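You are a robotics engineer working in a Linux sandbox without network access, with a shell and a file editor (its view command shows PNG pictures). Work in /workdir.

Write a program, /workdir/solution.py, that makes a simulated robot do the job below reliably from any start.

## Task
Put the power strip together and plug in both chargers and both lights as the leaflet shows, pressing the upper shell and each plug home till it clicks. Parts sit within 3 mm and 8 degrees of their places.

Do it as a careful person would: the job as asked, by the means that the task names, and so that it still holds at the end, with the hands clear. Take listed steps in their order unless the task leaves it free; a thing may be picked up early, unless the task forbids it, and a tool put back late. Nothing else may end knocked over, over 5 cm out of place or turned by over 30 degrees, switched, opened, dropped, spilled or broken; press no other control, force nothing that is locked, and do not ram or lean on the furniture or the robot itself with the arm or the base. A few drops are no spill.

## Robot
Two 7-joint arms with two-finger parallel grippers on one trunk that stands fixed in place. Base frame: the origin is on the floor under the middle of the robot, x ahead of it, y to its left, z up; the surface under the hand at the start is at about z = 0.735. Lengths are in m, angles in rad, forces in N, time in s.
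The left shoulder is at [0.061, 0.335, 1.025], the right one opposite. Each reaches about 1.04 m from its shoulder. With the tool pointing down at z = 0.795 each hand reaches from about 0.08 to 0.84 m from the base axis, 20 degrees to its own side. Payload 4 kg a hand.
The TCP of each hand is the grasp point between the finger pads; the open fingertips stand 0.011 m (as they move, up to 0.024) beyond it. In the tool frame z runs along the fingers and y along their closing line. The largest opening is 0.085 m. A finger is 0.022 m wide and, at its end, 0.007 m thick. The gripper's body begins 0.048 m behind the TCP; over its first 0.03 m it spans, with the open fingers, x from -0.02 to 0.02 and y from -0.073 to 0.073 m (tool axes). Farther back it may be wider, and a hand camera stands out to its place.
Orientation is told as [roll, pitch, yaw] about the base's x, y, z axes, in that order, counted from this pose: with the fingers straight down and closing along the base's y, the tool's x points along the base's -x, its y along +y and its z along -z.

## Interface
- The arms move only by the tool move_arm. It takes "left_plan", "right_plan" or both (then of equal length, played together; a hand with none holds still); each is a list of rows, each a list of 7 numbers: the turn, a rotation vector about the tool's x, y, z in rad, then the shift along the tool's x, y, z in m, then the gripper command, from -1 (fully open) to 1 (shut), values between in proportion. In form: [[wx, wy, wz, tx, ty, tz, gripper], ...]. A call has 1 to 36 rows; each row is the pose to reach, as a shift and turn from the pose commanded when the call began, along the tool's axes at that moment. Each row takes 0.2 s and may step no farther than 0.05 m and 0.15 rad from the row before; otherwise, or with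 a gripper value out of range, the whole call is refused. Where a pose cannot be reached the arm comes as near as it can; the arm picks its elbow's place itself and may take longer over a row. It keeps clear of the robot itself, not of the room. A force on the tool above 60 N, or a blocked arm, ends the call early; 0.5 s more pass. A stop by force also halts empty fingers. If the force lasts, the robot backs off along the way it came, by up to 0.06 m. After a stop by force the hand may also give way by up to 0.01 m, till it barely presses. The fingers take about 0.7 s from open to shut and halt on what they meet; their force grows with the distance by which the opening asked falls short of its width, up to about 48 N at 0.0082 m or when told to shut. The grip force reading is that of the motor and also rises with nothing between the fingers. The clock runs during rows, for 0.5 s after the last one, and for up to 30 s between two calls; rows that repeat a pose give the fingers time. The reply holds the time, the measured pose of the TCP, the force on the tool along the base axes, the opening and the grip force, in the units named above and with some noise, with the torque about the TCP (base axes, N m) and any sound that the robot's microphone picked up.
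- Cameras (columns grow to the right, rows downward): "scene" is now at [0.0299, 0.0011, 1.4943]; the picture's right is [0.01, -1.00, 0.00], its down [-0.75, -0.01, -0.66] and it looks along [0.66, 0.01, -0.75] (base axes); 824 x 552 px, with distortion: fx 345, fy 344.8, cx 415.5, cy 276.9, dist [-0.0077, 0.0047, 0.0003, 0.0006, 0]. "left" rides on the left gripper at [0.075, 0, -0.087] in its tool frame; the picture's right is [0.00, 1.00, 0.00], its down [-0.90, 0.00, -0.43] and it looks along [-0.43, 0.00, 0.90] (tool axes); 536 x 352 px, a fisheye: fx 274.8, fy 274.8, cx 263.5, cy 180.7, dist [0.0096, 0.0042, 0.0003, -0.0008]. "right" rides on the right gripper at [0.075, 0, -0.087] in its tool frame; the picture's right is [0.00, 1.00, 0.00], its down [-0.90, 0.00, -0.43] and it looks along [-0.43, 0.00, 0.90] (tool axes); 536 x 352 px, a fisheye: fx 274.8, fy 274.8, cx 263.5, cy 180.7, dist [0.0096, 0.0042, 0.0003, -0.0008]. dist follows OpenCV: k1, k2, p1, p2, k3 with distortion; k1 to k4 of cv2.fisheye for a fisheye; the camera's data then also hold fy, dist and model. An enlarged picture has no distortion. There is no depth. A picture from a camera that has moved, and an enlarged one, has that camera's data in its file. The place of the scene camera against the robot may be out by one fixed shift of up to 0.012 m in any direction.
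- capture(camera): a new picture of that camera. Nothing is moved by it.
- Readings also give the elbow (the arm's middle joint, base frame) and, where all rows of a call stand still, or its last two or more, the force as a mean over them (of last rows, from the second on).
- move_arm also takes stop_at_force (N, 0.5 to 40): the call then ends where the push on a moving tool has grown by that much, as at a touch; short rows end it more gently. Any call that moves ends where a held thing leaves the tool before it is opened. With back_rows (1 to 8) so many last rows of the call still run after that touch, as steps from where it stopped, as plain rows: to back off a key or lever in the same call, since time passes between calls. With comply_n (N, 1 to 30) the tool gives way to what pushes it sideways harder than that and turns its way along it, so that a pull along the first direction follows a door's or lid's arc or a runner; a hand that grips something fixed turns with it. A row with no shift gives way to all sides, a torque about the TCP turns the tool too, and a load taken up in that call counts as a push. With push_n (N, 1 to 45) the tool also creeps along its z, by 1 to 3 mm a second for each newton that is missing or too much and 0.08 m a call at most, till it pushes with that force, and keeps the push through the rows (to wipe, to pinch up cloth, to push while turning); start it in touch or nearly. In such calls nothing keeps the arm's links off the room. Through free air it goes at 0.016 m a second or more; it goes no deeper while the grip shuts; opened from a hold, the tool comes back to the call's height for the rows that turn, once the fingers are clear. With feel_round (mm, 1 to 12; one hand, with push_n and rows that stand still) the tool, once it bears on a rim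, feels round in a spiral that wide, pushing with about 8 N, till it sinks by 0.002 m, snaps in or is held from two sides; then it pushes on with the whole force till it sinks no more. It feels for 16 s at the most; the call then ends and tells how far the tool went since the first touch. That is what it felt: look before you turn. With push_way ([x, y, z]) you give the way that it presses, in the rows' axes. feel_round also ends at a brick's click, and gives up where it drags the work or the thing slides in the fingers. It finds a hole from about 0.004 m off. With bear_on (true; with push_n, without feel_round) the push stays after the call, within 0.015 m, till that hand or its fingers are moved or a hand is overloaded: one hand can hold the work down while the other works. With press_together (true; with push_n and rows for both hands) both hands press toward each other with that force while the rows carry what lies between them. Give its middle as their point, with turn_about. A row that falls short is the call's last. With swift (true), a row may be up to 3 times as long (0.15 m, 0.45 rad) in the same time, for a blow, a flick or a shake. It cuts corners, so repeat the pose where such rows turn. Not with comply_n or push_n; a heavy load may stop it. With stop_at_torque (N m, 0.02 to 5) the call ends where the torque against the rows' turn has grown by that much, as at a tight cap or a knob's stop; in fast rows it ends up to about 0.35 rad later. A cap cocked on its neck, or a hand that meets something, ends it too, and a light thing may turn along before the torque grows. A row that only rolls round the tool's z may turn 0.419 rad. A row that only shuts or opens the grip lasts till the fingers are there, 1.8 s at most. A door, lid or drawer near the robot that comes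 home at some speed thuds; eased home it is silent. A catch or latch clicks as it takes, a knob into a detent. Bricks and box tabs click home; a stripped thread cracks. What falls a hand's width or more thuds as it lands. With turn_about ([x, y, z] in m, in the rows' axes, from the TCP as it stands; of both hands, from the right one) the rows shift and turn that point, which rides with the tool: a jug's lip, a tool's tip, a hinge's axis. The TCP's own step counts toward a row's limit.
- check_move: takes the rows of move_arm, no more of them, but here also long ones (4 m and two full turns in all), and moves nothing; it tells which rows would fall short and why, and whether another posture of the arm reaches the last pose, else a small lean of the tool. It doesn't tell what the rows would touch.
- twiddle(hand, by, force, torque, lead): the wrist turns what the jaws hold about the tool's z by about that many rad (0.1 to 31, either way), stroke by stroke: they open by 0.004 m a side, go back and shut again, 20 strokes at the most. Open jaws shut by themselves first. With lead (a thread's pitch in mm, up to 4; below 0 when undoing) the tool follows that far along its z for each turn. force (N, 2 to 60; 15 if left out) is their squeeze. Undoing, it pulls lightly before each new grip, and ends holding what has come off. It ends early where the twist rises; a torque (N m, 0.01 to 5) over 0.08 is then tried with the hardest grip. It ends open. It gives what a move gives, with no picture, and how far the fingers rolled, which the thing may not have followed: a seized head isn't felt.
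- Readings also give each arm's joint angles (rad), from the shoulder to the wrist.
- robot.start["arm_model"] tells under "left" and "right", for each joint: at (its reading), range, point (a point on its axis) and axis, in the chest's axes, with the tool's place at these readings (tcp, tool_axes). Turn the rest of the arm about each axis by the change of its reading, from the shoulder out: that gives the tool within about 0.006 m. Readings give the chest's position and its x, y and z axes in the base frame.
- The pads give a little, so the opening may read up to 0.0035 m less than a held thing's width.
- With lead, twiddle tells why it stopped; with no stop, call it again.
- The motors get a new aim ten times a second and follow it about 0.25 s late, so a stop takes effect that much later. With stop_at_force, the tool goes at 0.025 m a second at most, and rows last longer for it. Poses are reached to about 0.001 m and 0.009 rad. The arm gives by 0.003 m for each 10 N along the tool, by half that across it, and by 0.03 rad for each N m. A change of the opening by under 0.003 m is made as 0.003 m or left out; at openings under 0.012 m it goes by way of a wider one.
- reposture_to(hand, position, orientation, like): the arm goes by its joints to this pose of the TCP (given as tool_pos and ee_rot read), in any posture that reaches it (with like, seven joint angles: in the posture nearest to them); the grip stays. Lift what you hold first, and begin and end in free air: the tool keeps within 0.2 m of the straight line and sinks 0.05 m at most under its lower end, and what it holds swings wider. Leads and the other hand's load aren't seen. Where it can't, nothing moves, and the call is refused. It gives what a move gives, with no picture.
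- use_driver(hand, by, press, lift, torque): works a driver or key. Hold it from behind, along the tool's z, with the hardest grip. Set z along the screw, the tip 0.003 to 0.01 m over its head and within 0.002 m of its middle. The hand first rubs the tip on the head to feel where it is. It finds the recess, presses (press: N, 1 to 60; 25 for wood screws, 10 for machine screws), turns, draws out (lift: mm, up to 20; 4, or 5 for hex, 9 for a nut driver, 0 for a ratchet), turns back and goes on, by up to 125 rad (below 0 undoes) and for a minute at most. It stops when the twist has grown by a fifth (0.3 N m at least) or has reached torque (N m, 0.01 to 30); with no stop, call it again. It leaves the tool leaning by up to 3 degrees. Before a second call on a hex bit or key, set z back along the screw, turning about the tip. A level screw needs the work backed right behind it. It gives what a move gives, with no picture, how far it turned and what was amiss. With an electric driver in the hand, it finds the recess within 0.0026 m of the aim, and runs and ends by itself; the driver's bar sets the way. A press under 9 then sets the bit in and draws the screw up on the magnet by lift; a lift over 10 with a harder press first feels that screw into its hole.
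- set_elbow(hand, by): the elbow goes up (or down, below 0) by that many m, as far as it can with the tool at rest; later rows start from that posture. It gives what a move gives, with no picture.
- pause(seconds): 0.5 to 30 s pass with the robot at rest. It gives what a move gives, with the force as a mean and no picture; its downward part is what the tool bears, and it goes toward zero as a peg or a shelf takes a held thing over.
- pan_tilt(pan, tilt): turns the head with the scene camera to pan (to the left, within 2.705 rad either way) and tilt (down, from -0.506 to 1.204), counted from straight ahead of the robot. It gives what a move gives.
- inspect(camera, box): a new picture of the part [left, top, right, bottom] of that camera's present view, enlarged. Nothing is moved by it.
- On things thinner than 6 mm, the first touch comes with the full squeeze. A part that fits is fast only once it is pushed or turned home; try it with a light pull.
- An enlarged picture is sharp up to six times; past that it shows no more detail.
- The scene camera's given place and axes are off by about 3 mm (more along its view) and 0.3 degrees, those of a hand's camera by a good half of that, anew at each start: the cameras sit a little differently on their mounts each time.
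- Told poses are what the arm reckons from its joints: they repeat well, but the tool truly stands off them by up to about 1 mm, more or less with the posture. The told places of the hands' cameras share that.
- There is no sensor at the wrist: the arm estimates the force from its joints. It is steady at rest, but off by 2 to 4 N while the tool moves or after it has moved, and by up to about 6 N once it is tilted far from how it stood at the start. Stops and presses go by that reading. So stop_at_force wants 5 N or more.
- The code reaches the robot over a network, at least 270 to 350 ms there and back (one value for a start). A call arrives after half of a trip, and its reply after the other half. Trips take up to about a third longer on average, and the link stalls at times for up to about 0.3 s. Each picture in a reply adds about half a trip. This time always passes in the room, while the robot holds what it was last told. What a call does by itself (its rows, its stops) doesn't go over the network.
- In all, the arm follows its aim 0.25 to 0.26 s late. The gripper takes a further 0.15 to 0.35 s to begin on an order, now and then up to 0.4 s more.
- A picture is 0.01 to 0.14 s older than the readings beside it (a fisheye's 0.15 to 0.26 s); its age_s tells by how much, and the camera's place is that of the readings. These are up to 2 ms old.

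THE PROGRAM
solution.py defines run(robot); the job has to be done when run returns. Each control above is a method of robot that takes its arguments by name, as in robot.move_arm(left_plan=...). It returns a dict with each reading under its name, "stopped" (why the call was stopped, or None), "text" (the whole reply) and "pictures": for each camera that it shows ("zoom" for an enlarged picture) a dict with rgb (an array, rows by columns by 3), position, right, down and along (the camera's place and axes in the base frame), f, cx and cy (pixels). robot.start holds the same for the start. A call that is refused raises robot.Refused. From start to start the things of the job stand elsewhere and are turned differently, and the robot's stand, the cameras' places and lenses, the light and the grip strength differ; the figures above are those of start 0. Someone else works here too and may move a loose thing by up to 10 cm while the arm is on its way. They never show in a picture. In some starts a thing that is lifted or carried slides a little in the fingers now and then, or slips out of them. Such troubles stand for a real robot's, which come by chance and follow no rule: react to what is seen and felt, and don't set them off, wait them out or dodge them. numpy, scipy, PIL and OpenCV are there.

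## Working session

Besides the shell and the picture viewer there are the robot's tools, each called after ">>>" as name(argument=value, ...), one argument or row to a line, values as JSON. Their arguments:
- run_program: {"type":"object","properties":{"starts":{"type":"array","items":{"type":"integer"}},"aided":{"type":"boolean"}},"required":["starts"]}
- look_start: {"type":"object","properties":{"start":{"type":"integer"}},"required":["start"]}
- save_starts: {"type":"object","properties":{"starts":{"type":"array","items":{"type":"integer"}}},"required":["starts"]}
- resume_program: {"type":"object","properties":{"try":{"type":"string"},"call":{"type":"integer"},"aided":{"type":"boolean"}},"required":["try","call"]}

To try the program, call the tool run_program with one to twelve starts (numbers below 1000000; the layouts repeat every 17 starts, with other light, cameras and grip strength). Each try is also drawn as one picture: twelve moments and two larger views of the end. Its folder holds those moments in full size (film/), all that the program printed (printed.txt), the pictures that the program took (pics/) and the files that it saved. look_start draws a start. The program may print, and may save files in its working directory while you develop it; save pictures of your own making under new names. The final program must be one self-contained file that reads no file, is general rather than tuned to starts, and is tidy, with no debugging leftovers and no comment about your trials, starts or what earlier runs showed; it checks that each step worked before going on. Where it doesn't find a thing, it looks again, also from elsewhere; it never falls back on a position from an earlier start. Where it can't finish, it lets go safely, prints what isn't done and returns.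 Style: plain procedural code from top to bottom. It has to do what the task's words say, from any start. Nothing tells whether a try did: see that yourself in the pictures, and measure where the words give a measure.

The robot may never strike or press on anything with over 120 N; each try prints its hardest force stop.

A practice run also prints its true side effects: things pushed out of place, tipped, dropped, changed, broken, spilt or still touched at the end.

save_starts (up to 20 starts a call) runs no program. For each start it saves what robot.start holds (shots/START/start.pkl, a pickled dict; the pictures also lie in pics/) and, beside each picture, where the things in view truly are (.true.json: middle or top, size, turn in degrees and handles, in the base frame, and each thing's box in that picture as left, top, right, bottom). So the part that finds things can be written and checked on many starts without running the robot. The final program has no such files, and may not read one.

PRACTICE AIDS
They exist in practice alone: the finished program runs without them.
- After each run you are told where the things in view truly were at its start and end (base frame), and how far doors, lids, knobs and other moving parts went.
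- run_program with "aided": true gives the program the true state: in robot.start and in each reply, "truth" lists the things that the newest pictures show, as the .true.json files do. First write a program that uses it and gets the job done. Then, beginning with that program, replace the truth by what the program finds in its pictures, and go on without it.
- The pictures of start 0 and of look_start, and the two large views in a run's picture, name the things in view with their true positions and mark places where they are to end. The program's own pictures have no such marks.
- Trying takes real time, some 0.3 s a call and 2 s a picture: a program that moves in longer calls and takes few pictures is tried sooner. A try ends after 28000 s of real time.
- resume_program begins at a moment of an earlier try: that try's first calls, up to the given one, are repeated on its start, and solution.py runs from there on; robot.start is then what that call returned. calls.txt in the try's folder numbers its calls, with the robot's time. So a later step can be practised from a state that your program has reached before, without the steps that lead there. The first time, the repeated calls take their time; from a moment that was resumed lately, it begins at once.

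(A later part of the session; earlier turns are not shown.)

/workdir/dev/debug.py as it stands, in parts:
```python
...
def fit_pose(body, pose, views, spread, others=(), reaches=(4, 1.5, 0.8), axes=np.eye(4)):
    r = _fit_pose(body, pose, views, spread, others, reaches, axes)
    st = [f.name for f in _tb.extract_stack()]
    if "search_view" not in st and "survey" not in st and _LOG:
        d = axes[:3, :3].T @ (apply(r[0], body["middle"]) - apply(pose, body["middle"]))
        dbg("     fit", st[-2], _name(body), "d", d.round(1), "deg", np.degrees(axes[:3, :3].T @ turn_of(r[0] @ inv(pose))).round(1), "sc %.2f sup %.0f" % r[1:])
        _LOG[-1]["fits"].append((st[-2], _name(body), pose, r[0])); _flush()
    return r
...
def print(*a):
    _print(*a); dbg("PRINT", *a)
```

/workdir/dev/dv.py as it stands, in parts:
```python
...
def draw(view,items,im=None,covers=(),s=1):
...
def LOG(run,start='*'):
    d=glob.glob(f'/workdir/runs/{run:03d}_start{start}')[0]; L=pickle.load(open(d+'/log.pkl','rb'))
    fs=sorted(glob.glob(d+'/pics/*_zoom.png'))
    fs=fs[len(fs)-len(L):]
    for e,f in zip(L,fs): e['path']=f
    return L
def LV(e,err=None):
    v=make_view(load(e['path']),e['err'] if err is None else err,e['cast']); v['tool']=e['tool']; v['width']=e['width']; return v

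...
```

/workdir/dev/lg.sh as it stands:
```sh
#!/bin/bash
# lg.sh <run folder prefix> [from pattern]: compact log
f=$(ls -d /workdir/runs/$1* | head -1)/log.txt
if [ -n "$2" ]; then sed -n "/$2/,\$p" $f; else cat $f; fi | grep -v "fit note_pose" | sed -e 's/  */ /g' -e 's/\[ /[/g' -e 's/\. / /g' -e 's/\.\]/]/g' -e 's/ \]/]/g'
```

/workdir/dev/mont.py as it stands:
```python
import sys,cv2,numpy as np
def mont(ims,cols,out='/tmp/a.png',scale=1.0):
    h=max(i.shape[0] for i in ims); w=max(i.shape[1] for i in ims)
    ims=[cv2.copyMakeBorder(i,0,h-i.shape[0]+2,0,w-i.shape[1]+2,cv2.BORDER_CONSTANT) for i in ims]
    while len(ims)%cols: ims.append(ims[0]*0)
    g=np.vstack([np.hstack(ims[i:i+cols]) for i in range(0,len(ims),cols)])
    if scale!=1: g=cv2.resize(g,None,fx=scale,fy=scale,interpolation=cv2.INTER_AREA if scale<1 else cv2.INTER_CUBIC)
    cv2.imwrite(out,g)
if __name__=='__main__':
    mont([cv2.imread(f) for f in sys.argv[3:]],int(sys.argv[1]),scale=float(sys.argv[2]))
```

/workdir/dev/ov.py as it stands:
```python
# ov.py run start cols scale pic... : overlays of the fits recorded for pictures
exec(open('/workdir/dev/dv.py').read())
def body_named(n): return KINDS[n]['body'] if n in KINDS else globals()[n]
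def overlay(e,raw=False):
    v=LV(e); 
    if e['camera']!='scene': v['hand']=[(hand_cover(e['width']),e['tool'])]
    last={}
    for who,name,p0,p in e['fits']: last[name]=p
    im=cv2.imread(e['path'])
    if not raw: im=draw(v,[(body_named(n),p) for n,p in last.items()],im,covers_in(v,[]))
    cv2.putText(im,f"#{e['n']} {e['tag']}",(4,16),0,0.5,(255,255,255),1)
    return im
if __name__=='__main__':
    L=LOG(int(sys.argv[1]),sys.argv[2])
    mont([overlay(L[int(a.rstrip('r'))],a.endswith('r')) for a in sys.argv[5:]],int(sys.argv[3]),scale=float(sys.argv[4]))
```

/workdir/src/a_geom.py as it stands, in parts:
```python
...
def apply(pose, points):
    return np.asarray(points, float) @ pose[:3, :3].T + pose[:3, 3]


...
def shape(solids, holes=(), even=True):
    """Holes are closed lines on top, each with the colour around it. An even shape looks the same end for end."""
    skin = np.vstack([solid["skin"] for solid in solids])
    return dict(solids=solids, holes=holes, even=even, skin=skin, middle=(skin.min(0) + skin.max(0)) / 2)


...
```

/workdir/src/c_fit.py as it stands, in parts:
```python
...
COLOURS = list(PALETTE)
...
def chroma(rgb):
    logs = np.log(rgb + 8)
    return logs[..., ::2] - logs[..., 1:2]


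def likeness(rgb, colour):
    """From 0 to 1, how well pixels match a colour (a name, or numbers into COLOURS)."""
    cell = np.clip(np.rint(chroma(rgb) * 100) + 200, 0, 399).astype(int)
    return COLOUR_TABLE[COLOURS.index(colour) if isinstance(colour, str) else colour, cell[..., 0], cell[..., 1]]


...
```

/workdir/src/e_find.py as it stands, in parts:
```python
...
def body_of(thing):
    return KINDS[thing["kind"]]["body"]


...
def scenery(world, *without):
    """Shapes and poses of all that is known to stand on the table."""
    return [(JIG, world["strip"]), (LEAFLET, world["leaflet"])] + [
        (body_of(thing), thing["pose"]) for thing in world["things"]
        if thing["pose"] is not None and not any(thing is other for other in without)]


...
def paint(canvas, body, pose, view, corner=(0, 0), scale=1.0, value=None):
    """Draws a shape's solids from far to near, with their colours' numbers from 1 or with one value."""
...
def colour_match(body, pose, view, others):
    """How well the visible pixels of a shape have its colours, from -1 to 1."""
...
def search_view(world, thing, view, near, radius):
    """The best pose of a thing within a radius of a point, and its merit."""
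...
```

View /workdir/runs/013_start0/film.png

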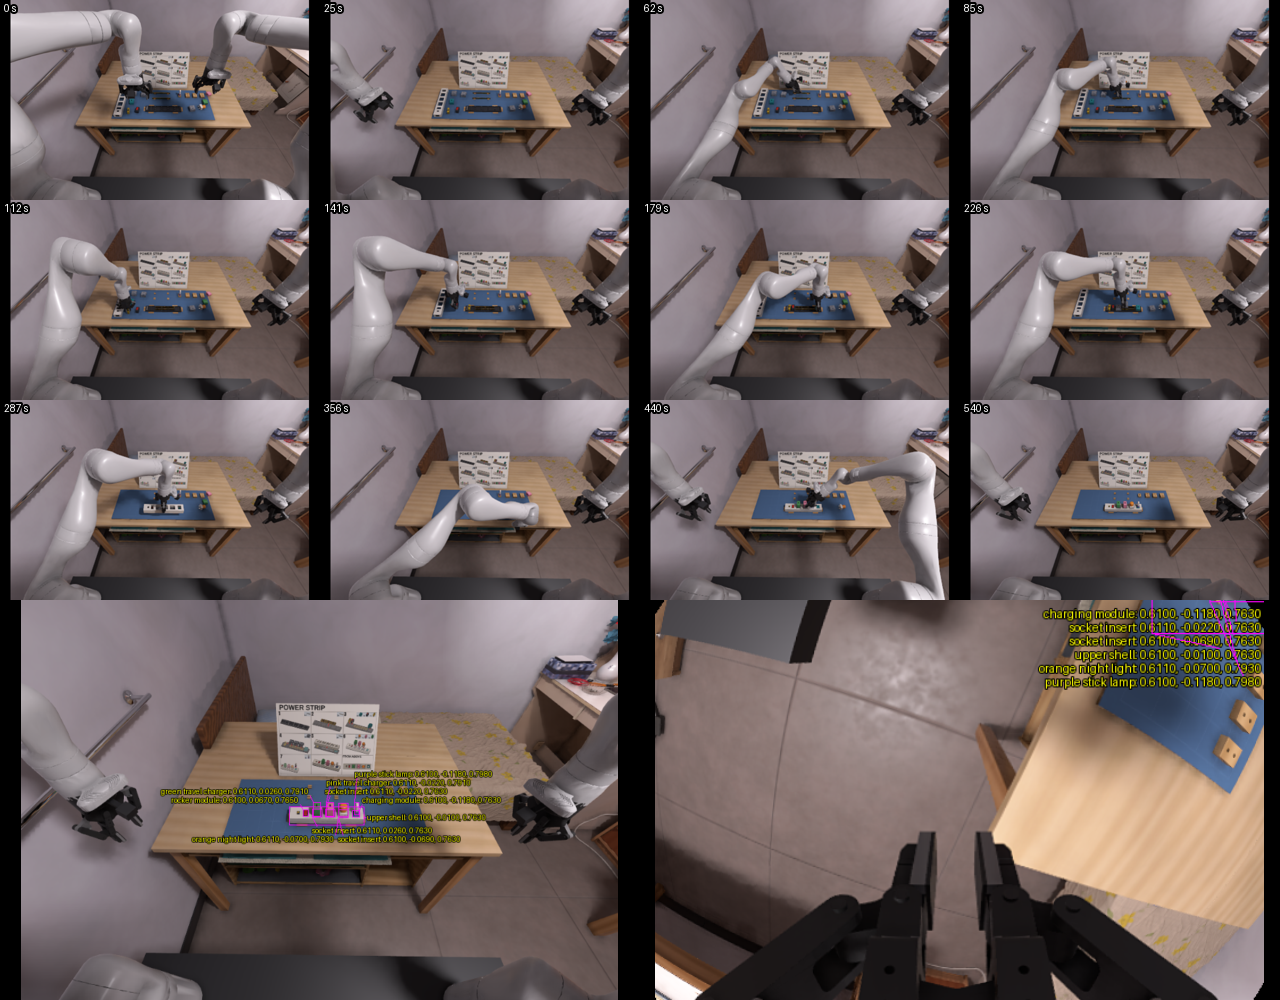

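```bash
cd /workdir && dev/lg.sh 013_start8 | grep -n -B8 -A22 "held thing left" | cut -c1-150 | head -60; dev/lg.sh 013_start8 "== night" | cut -c1-150 | head -24; python3 dev/ov.py 13 0 4 0.75 49 50 55 57 58 59 47 52
```

```text
166- PLAN socket insert l worth 1.0 w40/54 tip [0 0 14] pick yaw 94 lean 10H r701 place yaw 90 lean 10H r591 2.3s
167- #101 t184 l [758.9 284.2 825.2] e [0.5 0.5 -0] [3 2 -4] F [0 -1 1] w54.4 0N 
168- #102 pic 29 left f 993 look_closely
169- fit judge socket insert d [1.3 0.7 -0.3] deg [-0.3 0 -0.5] sc 0.50 sup 165
170- LOOK socket insert True [760 280.5 759.2] tilt 0 /0 err [-0 0.5 0.2] flat 0.1s
171- #103 t186 l [760.2 284.2 811.1] e [0.4 -0.2 -0.4] [3 4 5] F [0 0 1] w54.4 0N 
172- #104 t188 l [759.8 284.1 779.6] e [0 -0.3 -0.4] [3 4 5] F [1 0 2] w54.4 0N 8.0 
173- #105 t190 l [759.7 284.3 779.7] e [-0.1 -0.1 -0.3] [-2 4 -2] F [1 0 1] w40.0 36N 
174: #106 t192 l [759.5 284.6 826.7] e [-0.3 0.2 0.6] [-1 2 -2] F [0 0 0] w31.1 0N STOP row 4 (left hand): the held thing left the tool; the commanded
175:PRINT the left hand was stopped: stopped in row 4 (left hand): the held thing left the tool; the commanded pose is now the measured one
176- #107 t196 l [379.2 479.8 999.8] e [-0.8 -0.2 -0.2] [-3 -1 -1] F [1 1 0] w31.1 0N 
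177- #108 pic 30 scene f 1333 scene_views
178- #109 pic 31 scene f 1278 scene_views
179- SURVEY socket insert [747.3 292.4 759.4] tilt 0 /0 err [-0.7 -0.6 0.4] flat
180- SURVEY socket insert [749 200.1 759.4] tilt 0 /0 err [-1 0.1 0.4] flat
181- SURVEY socket insert [610.5 -174.1 759.4] tilt 0 /0 err [0.5 0.9 0.4] flat
182- SURVEY upper shell [669.6 364.6 758.5] tilt 0 /0 err [-0.4 -0.4 -0.5] flat
183- SURVEY green charger [596.2 -255.9 756] tilt 90 /90 err [0.2 1.1 -0] flat
184- SURVEY pink charger [742.2 -316.9 756] tilt 90 /90 err [0.2 1.1 -0] flat
185- SURVEY night light [406.8 -411.1 750] tilt 90 /90 err [-239.2 -175.1 -9] flat
186- SURVEY stick lamp [754.3 -94.9 772.8] tilt 0 /0 err [4.3 0.1 -4.2] flat
187- 1.4s
188- PLAN socket insert l worth 1.3 w40/54 tip [0 0 11] pick yaw 88 lean 0 r694 place yaw 90 lean 0 r613 1.1s
189- #111 t203 l [747.8 292.5 822.7] e [0.5 0.1 -0.5] [0 -4 2] F [0 0 0] w54.0 0N 
190- #112 pic 32 left f 942 look_closely
191- fit judge socket insert d [0.9 1.2 -0.2] deg [-0.2 0 1] sc 0.44 sup 138
192- LOOK socket insert True [748.1 293.6 759.3] tilt 0 /0 err [0.1 0.6 0.3] flat 0.1s
193- #113 t204 l [748.3 294.2 809.7] e [0.2 0.6 0.1] [0 0 -1] F [0 -2 0] w54.4 0N 
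194- #114 t207 l [747.9 293.6 777.4] e [-0.2 -0 -0.7] [0 0 -2] F [-1 0 1] w54.4 0N 8.0 
195- #115 t208 l [748 293.6 777.6] e [-0.1 -0 -0.5] [0 0 -2] F [-1 0 1] w40.0 36N 
196- #116 t210 l [748.4 293.8 824.7] e [0.3 0.2 0.8] [0 0 -2] F [1 -1 -1] w40.0 36N 
197- #117 t213 l [609.2 76.4 823.5] e [0.2 -0 -0.4] [0 5 -1] F [0 0 0] w40.0 36N 
== night light (call 233)
 PLAN night light r worth -2.5 w36/50 tip [-5 0 12] pick yaw -178 lean 35L r542 place yaw -90 lean 55H r556 2.6s
 #235 t441 r [417.6 -411.2 850.5] e [0.1 -0.4 0.1] [3 -5 2] F [4 2 -2] w49.7 0N 
 #236 pic 55 right f 904 look_closely
 fit judge night light d [0.1 -1.9 0.3] deg [0.7 -0 -0] sc 0.01 sup -34
 LOOK night light False [406.8 -411.1 750] tilt 90 /90 err [-239.2 -175.1 -9] flat 0.1s
PRINT the night light isn't where it was
 #237 t447 r [379.7 -480.2 1000] e [-0.3 -0.2 0] [-5 -2 -2] F [0 -1 -3] w49.7 0N 
 #238 pic 56 scene f 1333 scene_views
 #239 pic 57 scene f 1278 scene_views
 SURVEY night light [405.5 -196.8 764.5] tilt 0 /90 err [-240.5 39.2 5.5] flat
 SURVEY stick lamp [754.3 -94.9 772.8] tilt 0 /0 err [4.3 0.1 -4.2] flat
 0.4s
 PLAN night light l worth 1.0 w36/50 tip [0 0 5] pick yaw 53 lean 0 r638 place yaw 90 lean 0 r662 2.8s
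 #241 t456 l [405.5 -197.4 828.2] e [0 -0.6 3] [-4 6 4] F [0 1 0] w49.7 0N 
 #242 pic 58 left f 1002 look_closely
 fit judge night light d [-1.8 1.1 -0.3] deg [-0.4 -1.2 0.3] sc 0.01 sup -32
 LOOK night light False [405.5 -196.8 764.5] tilt 0 /90 err [-240.5 39.2 5.5] flat 0.1s
PRINT the night light isn't where it was
 #243 t461 l [381.4 480 1000.5] e [1.4 0 0.5] [2 -1 -3] F [1 1 0] w49.7 0N 
 #244 pic 59 scene f 1333 scene_views
 #245 pic 60 scene f 1278 scene_views
 SURVEY night light [407.4 -194.2 750] tilt 90 /90 err [-238.6 41.8 -9] flat
 SURVEY stick lamp [754.3 -94.9 772.8] tilt 0 /0 err [4.3 0.1 -4.2] flat
```

View /tmp/a.png

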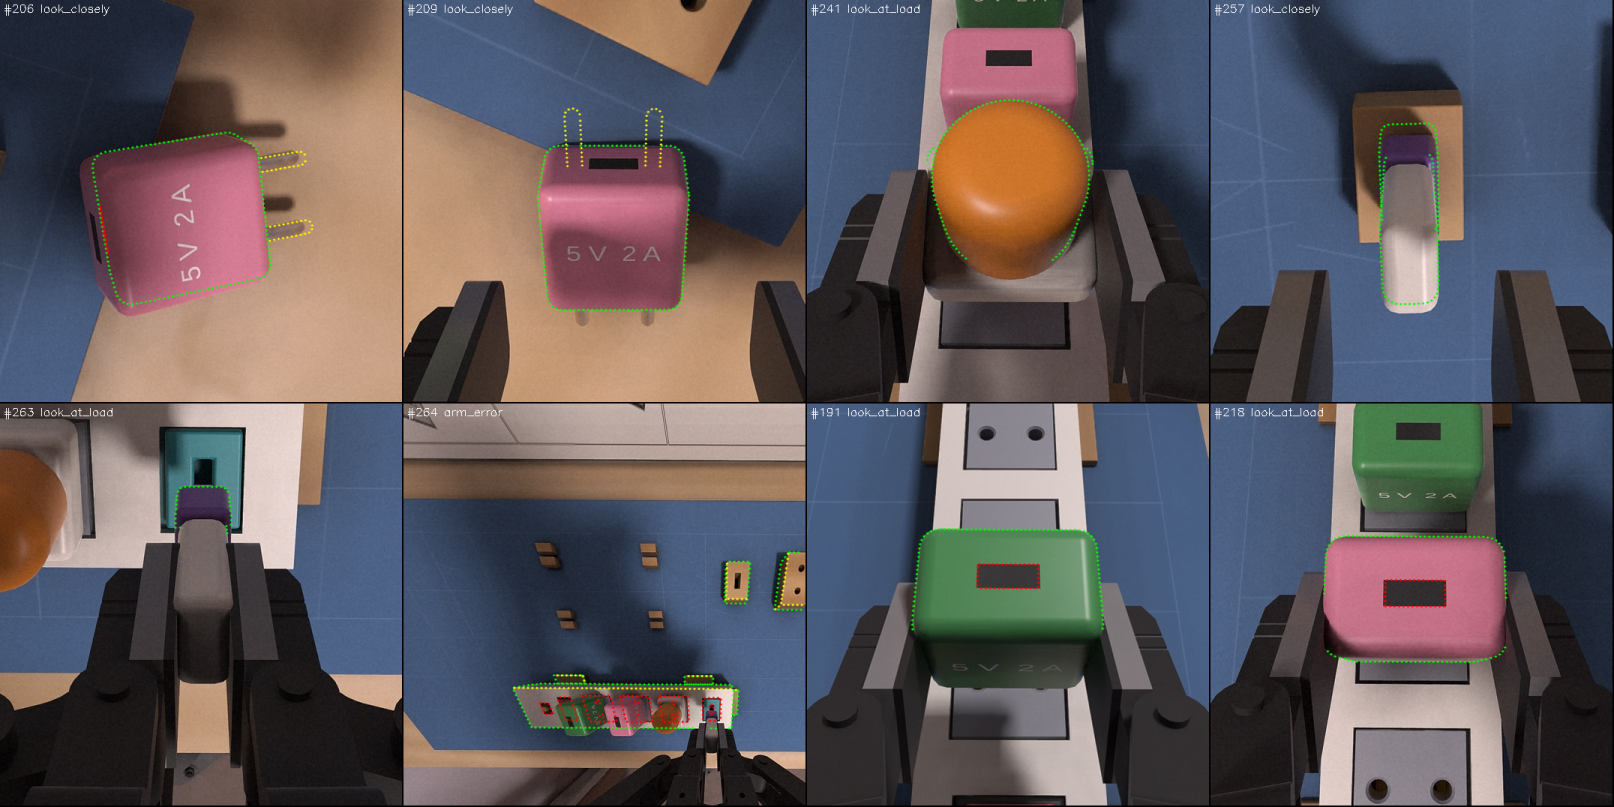

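```bash
cd /workdir && cat > /tmp/t.py <<'EOF'
exec(open('/workdir/dev/dv.py').read())
L=LOG(13,8); e=L[31]; v=LV(e); w=e['state']; t=w['things'][11]; b=body_of(t); others=scenery(w,t)
print(t['pose'], e['cast'])
p,edges,sup=fit_pose(b,t['pose'],[v],(1,1,1,2,2,2),others,(2,1)); print(edges,sup,colour_match(b,p,v,others))
r=search_view(w,t,v,apply(w['strip'],(0,90,15)),540); print(r[0][:3,3],r[1:])
im=draw(v,[(b,p),(b,r[0])]); lk=(likeness(v['image'],'orange')*255).astype(np.uint8)
mont([im,cv2.cvtColor(lk,cv2.COLOR_GRAY2BGR)],2)
m=paint(np.zeros(v['image'].shape[:2],np.uint8),b,p,v)
for c in ('orange','grey'):
    px=v['image'][m==COLOURS.index(c)+1]; print(c,np.percentile(chroma(px),[5,25,50,75,95],axis=0).T,np.median(px,0))
EOF
python3 /tmp/t.py; dev/lg.sh 013_start8 | grep "SURVEY night"
```

```text
[[   1.     -0.      0.04  434.82]
 [  -0.04   -0.      1.   -466.42]
 [  -0.     -1.     -0.    753.  ]
 [   0.      0.      0.      1.  ]] [1.   1.   1.02]
0.4118824736560428 11.804292576742586 0.15612176545351023
[ 394.33 -413.38  747.55] (np.float64(0.494504633389326), np.float64(1.6726985002966992))
orange [[ 0.36  0.39  0.42  0.47  0.49]
 [-0.48 -0.44 -0.41 -0.36 -0.33]] [65.54 40.53 26.38]
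grey [[ 0.23  0.25  0.25  0.26  0.37]
 [-0.34 -0.27 -0.25 -0.24 -0.23]] [130.96 100.05  75.21]
 SURVEY night light [435.5 -451.9 753] tilt 90 /90 err [-210.5 -215.9 -6] flat
 SURVEY night light [406.8 -411.1 750] tilt 90 /90 err [-239.2 -175.1 -9] flat
 SURVEY night light [405.5 -196.8 764.5] tilt 0 /90 err [-240.5 39.2 5.5] flat
 SURVEY night light [407.4 -194.2 750] tilt 90 /90 err [-238.6 41.8 -9] flat
```

View /tmp/a.png

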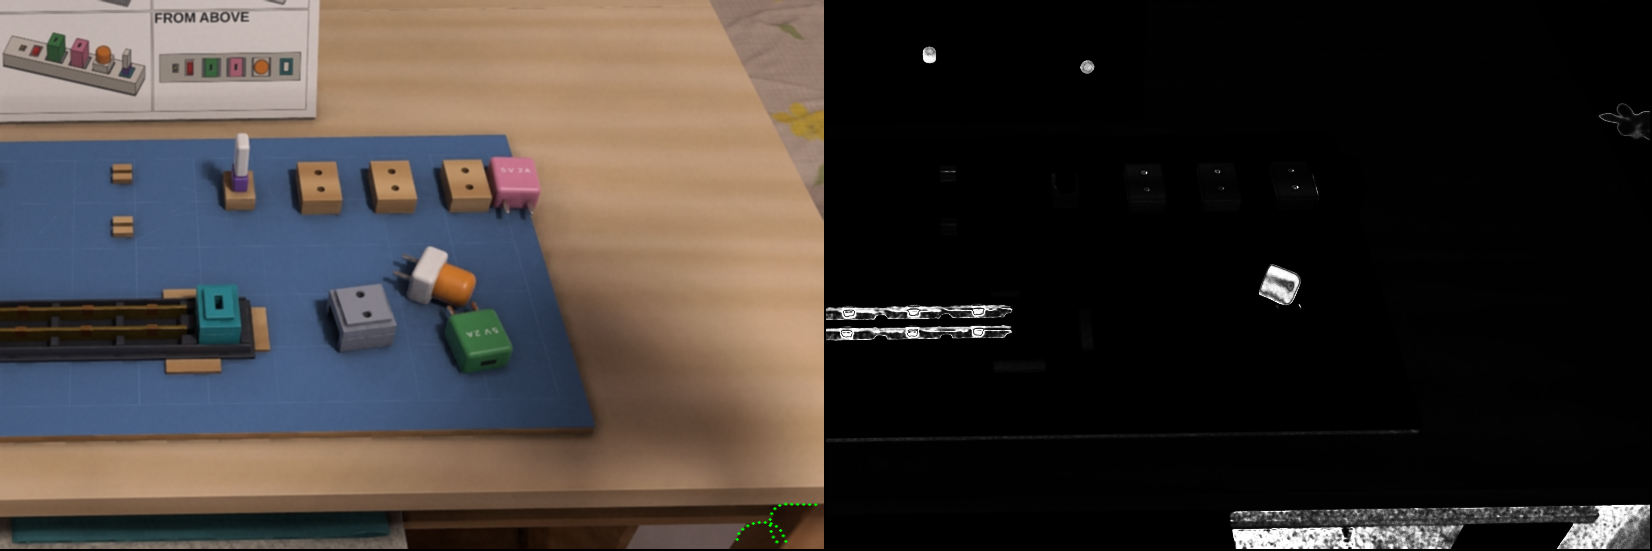

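```bash
cd /workdir && ls && wc -l src/*.py dev/*.py && cat build.sh && cat src/a_geom.py src/b_models.py
```

```text
build.sh
dev
pics
resume.sh
runs
shots
solution.py
src
start0
   129 src/a_geom.py
   140 src/b_models.py
   212 src/c_fit.py
   140 src/d_arm.py
   225 src/e_find.py
   225 src/f_plan.py
    81 src/g_travel.py
   213 src/h_look.py
   197 src/i_steps.py
    87 dev/debug.py
    28 dev/dims.py
    62 dev/dv.py
    10 dev/mont.py
    15 dev/ov.py
    31 dev/pic.py
    44 dev/t_find.py
    36 dev/t_plan.py
    65 dev/xlib.py
  1940 total
#!/bin/bash
# build.sh [final | extra files...]
cd /workdir
if [ "$1" = final ]; then cat src/*.py > solution.py; else cat src/*.py dev/debug.py "$@" > solution.py; fi
python3 -c "import ast,sys; ast.parse(open('solution.py').read())" && python3 -m pyflakes solution.py 2>/dev/null | head
import functools
import itertools
import re

import cv2
import numpy as np
from scipy.spatial.transform import Rotation

# ---------------------------------------------------------------------------
# Rigid frames. All lengths in this file are millimetres, all angles radians.
# ---------------------------------------------------------------------------

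EX, EY, EZ = np.eye(3)
QUARTER = np.pi / 2


def frame(shift=(0, 0, 0), turn=(0, 0, 0)):
    pose = np.eye(4)
    pose[:3, :3] = cv2.Rodrigues(np.array(turn, float))[0]
    pose[:3, 3] = shift
    return pose


def axes_frame(origin, x, y, z):
    pose = np.eye(4)
    pose[:3] = np.array([x, y, z, origin], float).T
    return pose


def inv(pose):
    return axes_frame(-pose[:3, :3].T @ pose[:3, 3], *pose[:3, :3])


def apply(pose, points):
    return np.asarray(points, float) @ pose[:3, :3].T + pose[:3, 3]


def turn_of(pose):
    return Rotation.from_matrix(pose[:3, :3]).as_rotvec()


def moved(pose, shift=(0, 0, 0), turn=(0, 0, 0), about=None):
    """The pose turned about a point (its own origin by default) and shifted, in outer axes."""
    about = pose[:3, 3] if about is None else np.asarray(about, float)
    return frame(about + shift, turn) @ frame(-about) @ pose


def raised(pose, height):
    return moved(pose, (0, 0, height))


def unit(vector):
    return vector / (np.linalg.norm(vector, axis=-1, keepdims=True) + 1e-12)


def wrap(angle):
    return (angle + np.pi) % (2 * np.pi) - np.pi


# ---------------------------------------------------------------------------
# Shapes: solids (boxes and cylinders, sharp or rounded) and lines drawn on them.
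# ---------------------------------------------------------------------------

SIGNS = np.array(list(itertools.product((-1, 1), repeat=3)), float)
CREASE, BORDER, HOLE = range(3)


def block(x, y, z, colour=None, radius=0.0, round_section=False):
    """A solid; x and y are a width about zero or a span, z is a span. Without a colour it isn't looked for."""
    spans = np.array([(-s / 2, s / 2) if np.isscalar(s) else sorted(s) for s in (x, y, z)], float)
    middle, half = spans.mean(1), (spans[:, 1] - spans[:, 0]) / 2
    if round_section:
        around, up = np.meshgrid(np.linspace(0, 2 * np.pi, 40, endpoint=False), np.linspace(0, QUARTER, 7))
        out = half[0] - radius + radius * np.cos(up)
        cap = np.stack([out * np.cos(around), out * np.sin(around), half[2] - radius + radius * np.sin(up)], -1)
        skin = np.vstack([cap.reshape(-1, 3), cap.reshape(-1, 3) * (1, 1, -1)])
    elif radius:
        around, up = np.meshgrid(np.linspace(0, QUARTER, 6), np.linspace(0, QUARTER, 6))
        ball = np.stack([np.cos(up) * np.cos(around), np.cos(up) * np.sin(around), np.sin(up)], -1).reshape(-1, 3)
        skin = (SIGNS[:, None] * (half - radius + radius * ball)).reshape(-1, 3)
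    else:
        skin = SIGNS * half
    return dict(middle=middle, half=half, radius=radius, round=round_section, colour=colour, skin=skin + middle)


def rectangle(x, y, z, length, width):
    return np.array([(x + i * length / 2, y + j * width / 2, z) for i, j in ((-1, -1), (1, -1), (1, 1), (-1, 1))])


def circle(x, y, z, radius):
    return np.array([(x + radius * np.cos(a), y + radius * np.sin(a), z) for a in np.arange(20) * np.pi / 10])


def shape(solids, holes=(), even=True):
    """Holes are closed lines on top, each with the colour around it. An even shape looks the same end for end."""
    skin = np.vstack([solid["skin"] for solid in solids])
    return dict(solids=solids, holes=holes, even=even, skin=skin, middle=(skin.min(0) + skin.max(0)) / 2)


def distance_to(body, pose, points):
    """Signed distance of points from a shape that stands at a pose."""
    local = apply(inv(pose), points)
    least = np.full(local.shape[:-1], np.inf)
    for solid in body["solids"]:
        over = np.abs(local - solid["middle"])
        half = solid["half"]
        if solid["round"]:
            over, half = np.stack([np.hypot(over[..., 0], over[..., 1]), over[..., 2]], -1), half[1:]
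        over = over - half + solid["radius"]
        gap = np.linalg.norm(np.maximum(over, 0), axis=-1) + np.minimum(over.max(-1), 0) - solid["radius"]
        least = np.minimum(least, gap)
    return least


def hidden_by(body, pose, eye, points, owner=None, grow=-0.25):
    """Which points the shape hides from the eye; a point is never hidden by the solid that owns it."""
    back = inv(pose)
    eye = apply(back, eye)
    ray = apply(back, points) - eye
    ray[np.abs(ray) < 1e-9] = 1e-9
    hidden = np.zeros(len(points), bool)
    for index, solid in enumerate(body["solids"]):
        half = solid["half"] + grow - 0.1 * solid["radius"]
        a, b = (solid["middle"] - half - eye) / ray, (solid["middle"] + half - eye) / ray
        enter, leave = np.minimum(a, b).max(1), np.maximum(a, b).min(1)
        hit = (enter < leave) & (enter < 1) & (leave > 0)
        hidden |= hit if owner is None else hit & (owner != index)
    return hidden


# ---------------------------------------------------------------------------
# The kit. In a part's own frame x runs along the strip, y across it and z up from its foot.
# The strip's frame lies on the board under the lower shell's middle, with x away from "MAINS IN".
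# ---------------------------------------------------------------------------

TABLE_HEIGHT = 735.0
BOARD_THICKNESS = 9.0
SHELL_FLOOR = 4.0
STRIP_TOP = 33.6
SOCKETS = (-36.0, 12.0, 60.0)
WINDOWS = [(-104, 11.2, 15.2), (-77, 16.8, 31.1), *[(x, 35.2, 35.2) for x in SOCKETS], (108, 23.0, 31.2)]
PINS = [block(3.6, (y - 1.8, y + 1.8), (-15, 2), "steel", 1.79, True) for y in (-9.5, 9.5)]

JIG = shape(
    [block((i * 70.2, i * 109.8), (j * 27.7, j * 38.7), (4.49, 4.5), "wood") for i in (-1, 1) for j in (-1, 1)]
    + [block((i * 135.6, i * 146.6), 39.6, (4.49, 4.5), "wood") for i in (-1, 1)]
    + [block((x - 16, x + 16), (118, 162), (0, 16.8), "wood") for x in (200, 260, 320)]
    + [block((123, 147), (124, 156), (0, 13.8), "wood")]
    + [block((x - 7.5, x + 7.5), (y + j * 2, y + j * 7), (0, 5)) for x in (-70, 40) for y in (105, 165) for j in (-1, 1)]
    + [block(265, 49, (0, 12)), block(270, 54, (0, 3))])
BOARD = shape([block(740, (-90, 210), (-BOARD_THICKNESS, 0))])
LEAFLET = shape([block(421, (0, 299), (-3, 0), "grey"), block(421, (10, 299), (-20, -3))])
LEAFLET_PLACE = frame((0, 241, -8), (np.pi / 3, 0, 0))


def charger(colour):
    return shape([block(24, 36, (0, 40), colour, 4.0), *PINS], [(rectangle(0, 0, 40, 5, 11.5), colour)])


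def grip_face(axis, width, first, second, least_area=45, yaw=0.0, worth=0.0):
    """Two faces that the jaws can take: the axis between them and their spans along the other axes."""
    spans = [(-s / 2, s / 2) if np.isscalar(s) else s for s in (first, second)]
    spans.insert(axis % 3, (-width / 2, width / 2) if np.isscalar(width) else width)
    low, high = np.array(spans, float).T
    return dict(axis=axis, low=low, high=high, least_area=least_area, axes=frame(turn=(0, 0, yaw)), worth=worth)


def module_faces(length):
    return [grip_face(1, 40, length, (2, 25.5)), grip_face(0, length, 40, (2, 25.5))]


def pin_face(height):
    """A plug's top and the tips of its pins; the pad has to cover both pins."""
    return grip_face(2, (-15, height), 7, 20, least_area=133, worth=-1.0)


CHARGER_FACES = [grip_face(1, 36, 17, (3.5, 36.5)), grip_face(0, 24, 29, (3.5, 36.5)), grip_face(2, (0, 40), 17, 29),
                 pin_face(40)]

# For each kind of part: its shape, the colour that gives it away, the faces to grip, how far it must
# rise to be clear of its seat, and whether it may go in turned by half a turn.
KINDS = {
    "contact bar": dict(
        body=shape([block(147, 3, (0.5, 13.5), "brass")]), colour="brass", depth=10, drop=4.5, reversible=False,
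        faces=[grip_face(1, 3, 147, (0, 13.5)), grip_face(2, (0, 13.5), 147, 3)]),
    "overload breaker": dict(
        body=shape([block(14, 40, (1.3, 25.5), "yellow"), block(10, 14, (25.5, 28), "grey"),
                    block(5, 5, (28, 32.8), "yellow", 0.6, True)]),
        colour="yellow", depth=10, reversible=False, faces=module_faces(14)),
    "rocker module": dict(
        body=shape([block(22, 40, (1.3, 25.5), "grey"), block(16, 30, (25.5, 29.5)),
                    block(12, 24, (30, 30.01), "red"), block(10, 16, (30, 33.5))]),
        colour="red", depth=10, reversible=False, faces=module_faces(22)),
    "charging module": dict(
        body=shape([block(30, 40, (1.3, 25.5), "teal"), block(21, 29, (25.5, 29.6), "teal")],
                   [(rectangle(0, 0, 29.4, 5, 12.8), "teal")]),
        colour="teal", depth=10, reversible=False, faces=module_faces(30)),
    "socket insert": dict(
        body=shape([block(40, 40, (15.7, 25.5), "grey"), block(40, (14.4, 20), (1.3, 15.7), "grey"),
                    block(40, (-20, -14.4), (1.3, 15.7), "grey"), block(33.4, 33.4, (25.5, 29.6), "grey")],
                   [(circle(0, y, 29.4, 2.7), "grey") for y in (-9.5, 9.5)]),
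        colour="grey", depth=14, reversible=True,
        faces=[grip_face(1, 40, 40, (2, 25.5)), grip_face(0, 40, 40, (15.7, 25.5)), grip_face(2, (0, 29.6), 33, 33)]),
    "upper shell": dict(
        body=shape([block(270, 54, (0, 29.5), "grey")],
                   [(rectangle(x, 0, 29.5, length, width), "grey") for x, length, width in WINDOWS], even=False),
        colour="grey", depth=34, clicks=8, aside=-50, reversible=False, faces=[grip_face(1, 54, 270, (0, 29.5))]),
    "green charger": dict(body=charger("green"), colour="green", depth=15, clicks=12, reversible=True, faces=CHARGER_FACES),
    "pink charger": dict(body=charger("pink"), colour="pink", depth=15, clicks=12, reversible=True, faces=CHARGER_FACES),
    "night light": dict(
        body=shape([block(30, 36, (0, 18), "grey", 4.0), block(28, 28, (10, 44), "orange", 8.0, True), *PINS]),
        colour="orange", depth=15, clicks=12, reversible=True,
        faces=[grip_face(1, 36, 23, (3.5, 14.5)), grip_face(0, 30, 29, (3.5, 14.5)), pin_face(44)]
        + [grip_face(0, 28, 7, (19, 36), 90, np.radians(yaw), -1.5) for yaw in (-70, -18, 18, 70)]),
    "stick lamp": dict(
        body=shape([block(12, 20, (0, 16), "purple", 2.0), block(10, 18, (13, 50), "grey", 3.0),
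                    block(4.4, 12, (-11, 0))]),
        colour="purple", depth=11, clicks=9, reversible=False,
        faces=[grip_face(0, 10, 13, (24, 47.5)), grip_face(1, 18, 5, (24, 47.5)), grip_face(1, 20, 9, (1.5, 14.5))]),
}

# The leaflet's steps, in order: each part and where its foot sits in the strip's frame.
STEPS = [("contact bar", (12.5, 9.5, SHELL_FLOOR)), ("contact bar", (12.5, -9.5, SHELL_FLOOR)),
         ("overload breaker", (-104, 0, SHELL_FLOOR)), ("rocker module", (-77, 0, SHELL_FLOOR)),
         ("charging module", (108, 0, SHELL_FLOOR)), *[("socket insert", (x, 0, SHELL_FLOOR)) for x in SOCKETS],
         ("upper shell", (0, 0, SHELL_FLOOR)),
         *[(kind, (x, 0, STRIP_TOP)) for kind, x in zip(("green charger", "pink charger", "night light"), SOCKETS)],
         ("stick lamp", (108, 0, STRIP_TOP))]


# ---------------------------------------------------------------------------
# The hand, in the tool's frame.
# ---------------------------------------------------------------------------

def fingertip(opening):
    """How far the fingertips stand beyond the tool's point."""
    return 57.15 * np.sqrt(1 - (opening / 114.3 - 0.087) ** 2) - 32.3


def finger_solids(opening, spread=0.0):
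    """Pads and links, with the room that they sweep when each opens by so much more."""
    tip, inner = fingertip(opening), opening / 2
    return [block(width, (side * (inner + near), side * (inner + far + spread)), (tip - high, tip - low))
            for width, near, far, low, high in ((22, 0, 7.2, 0, 38), (20, 5, 15, 17, 32), (28, 0, 24, 30, 44),
                                                (40, -2, 33, 40, 66)) for side in (-1, 1)]


HAND_BODY = [block(40, 146, (-100, -52)), block(90, 90, (-310, -78), None, 15.0, True),
             block((58, 106), 32, (-124, -78)), block((40, 88), 96, (-168, -122)), block((-64, -35), 56, (-130, -80))]


def surface_points(solids, spacings):
    clouds = []
    for solid, spacing in zip(solids, spacings):
        steps = [np.linspace(-1, 1, int(np.ceil(2 * half / spacing)) + 1) for half in solid["half"]]
        grid = np.stack(np.meshgrid(*steps), -1).reshape(-1, 3)
        grid = grid[np.abs(grid).max(1) > 0.999]
        if solid["round"]:
            grid[:, :2] /= np.maximum(np.linalg.norm(grid[:, :2], axis=1), 1)[:, None]
        clouds.append(solid["middle"] + grid * solid["half"])
    return np.vstack(clouds)


HAND_BODY_POINTS = surface_points(HAND_BODY, (20, 30, 16, 24, 16))


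def hand_cover(opening):
    """What of the hand can hide things from its own camera."""
    return shape(finger_solids(opening)[:6] + [block(38, opening + 64, (-100, fingertip(opening) - 46))])
```

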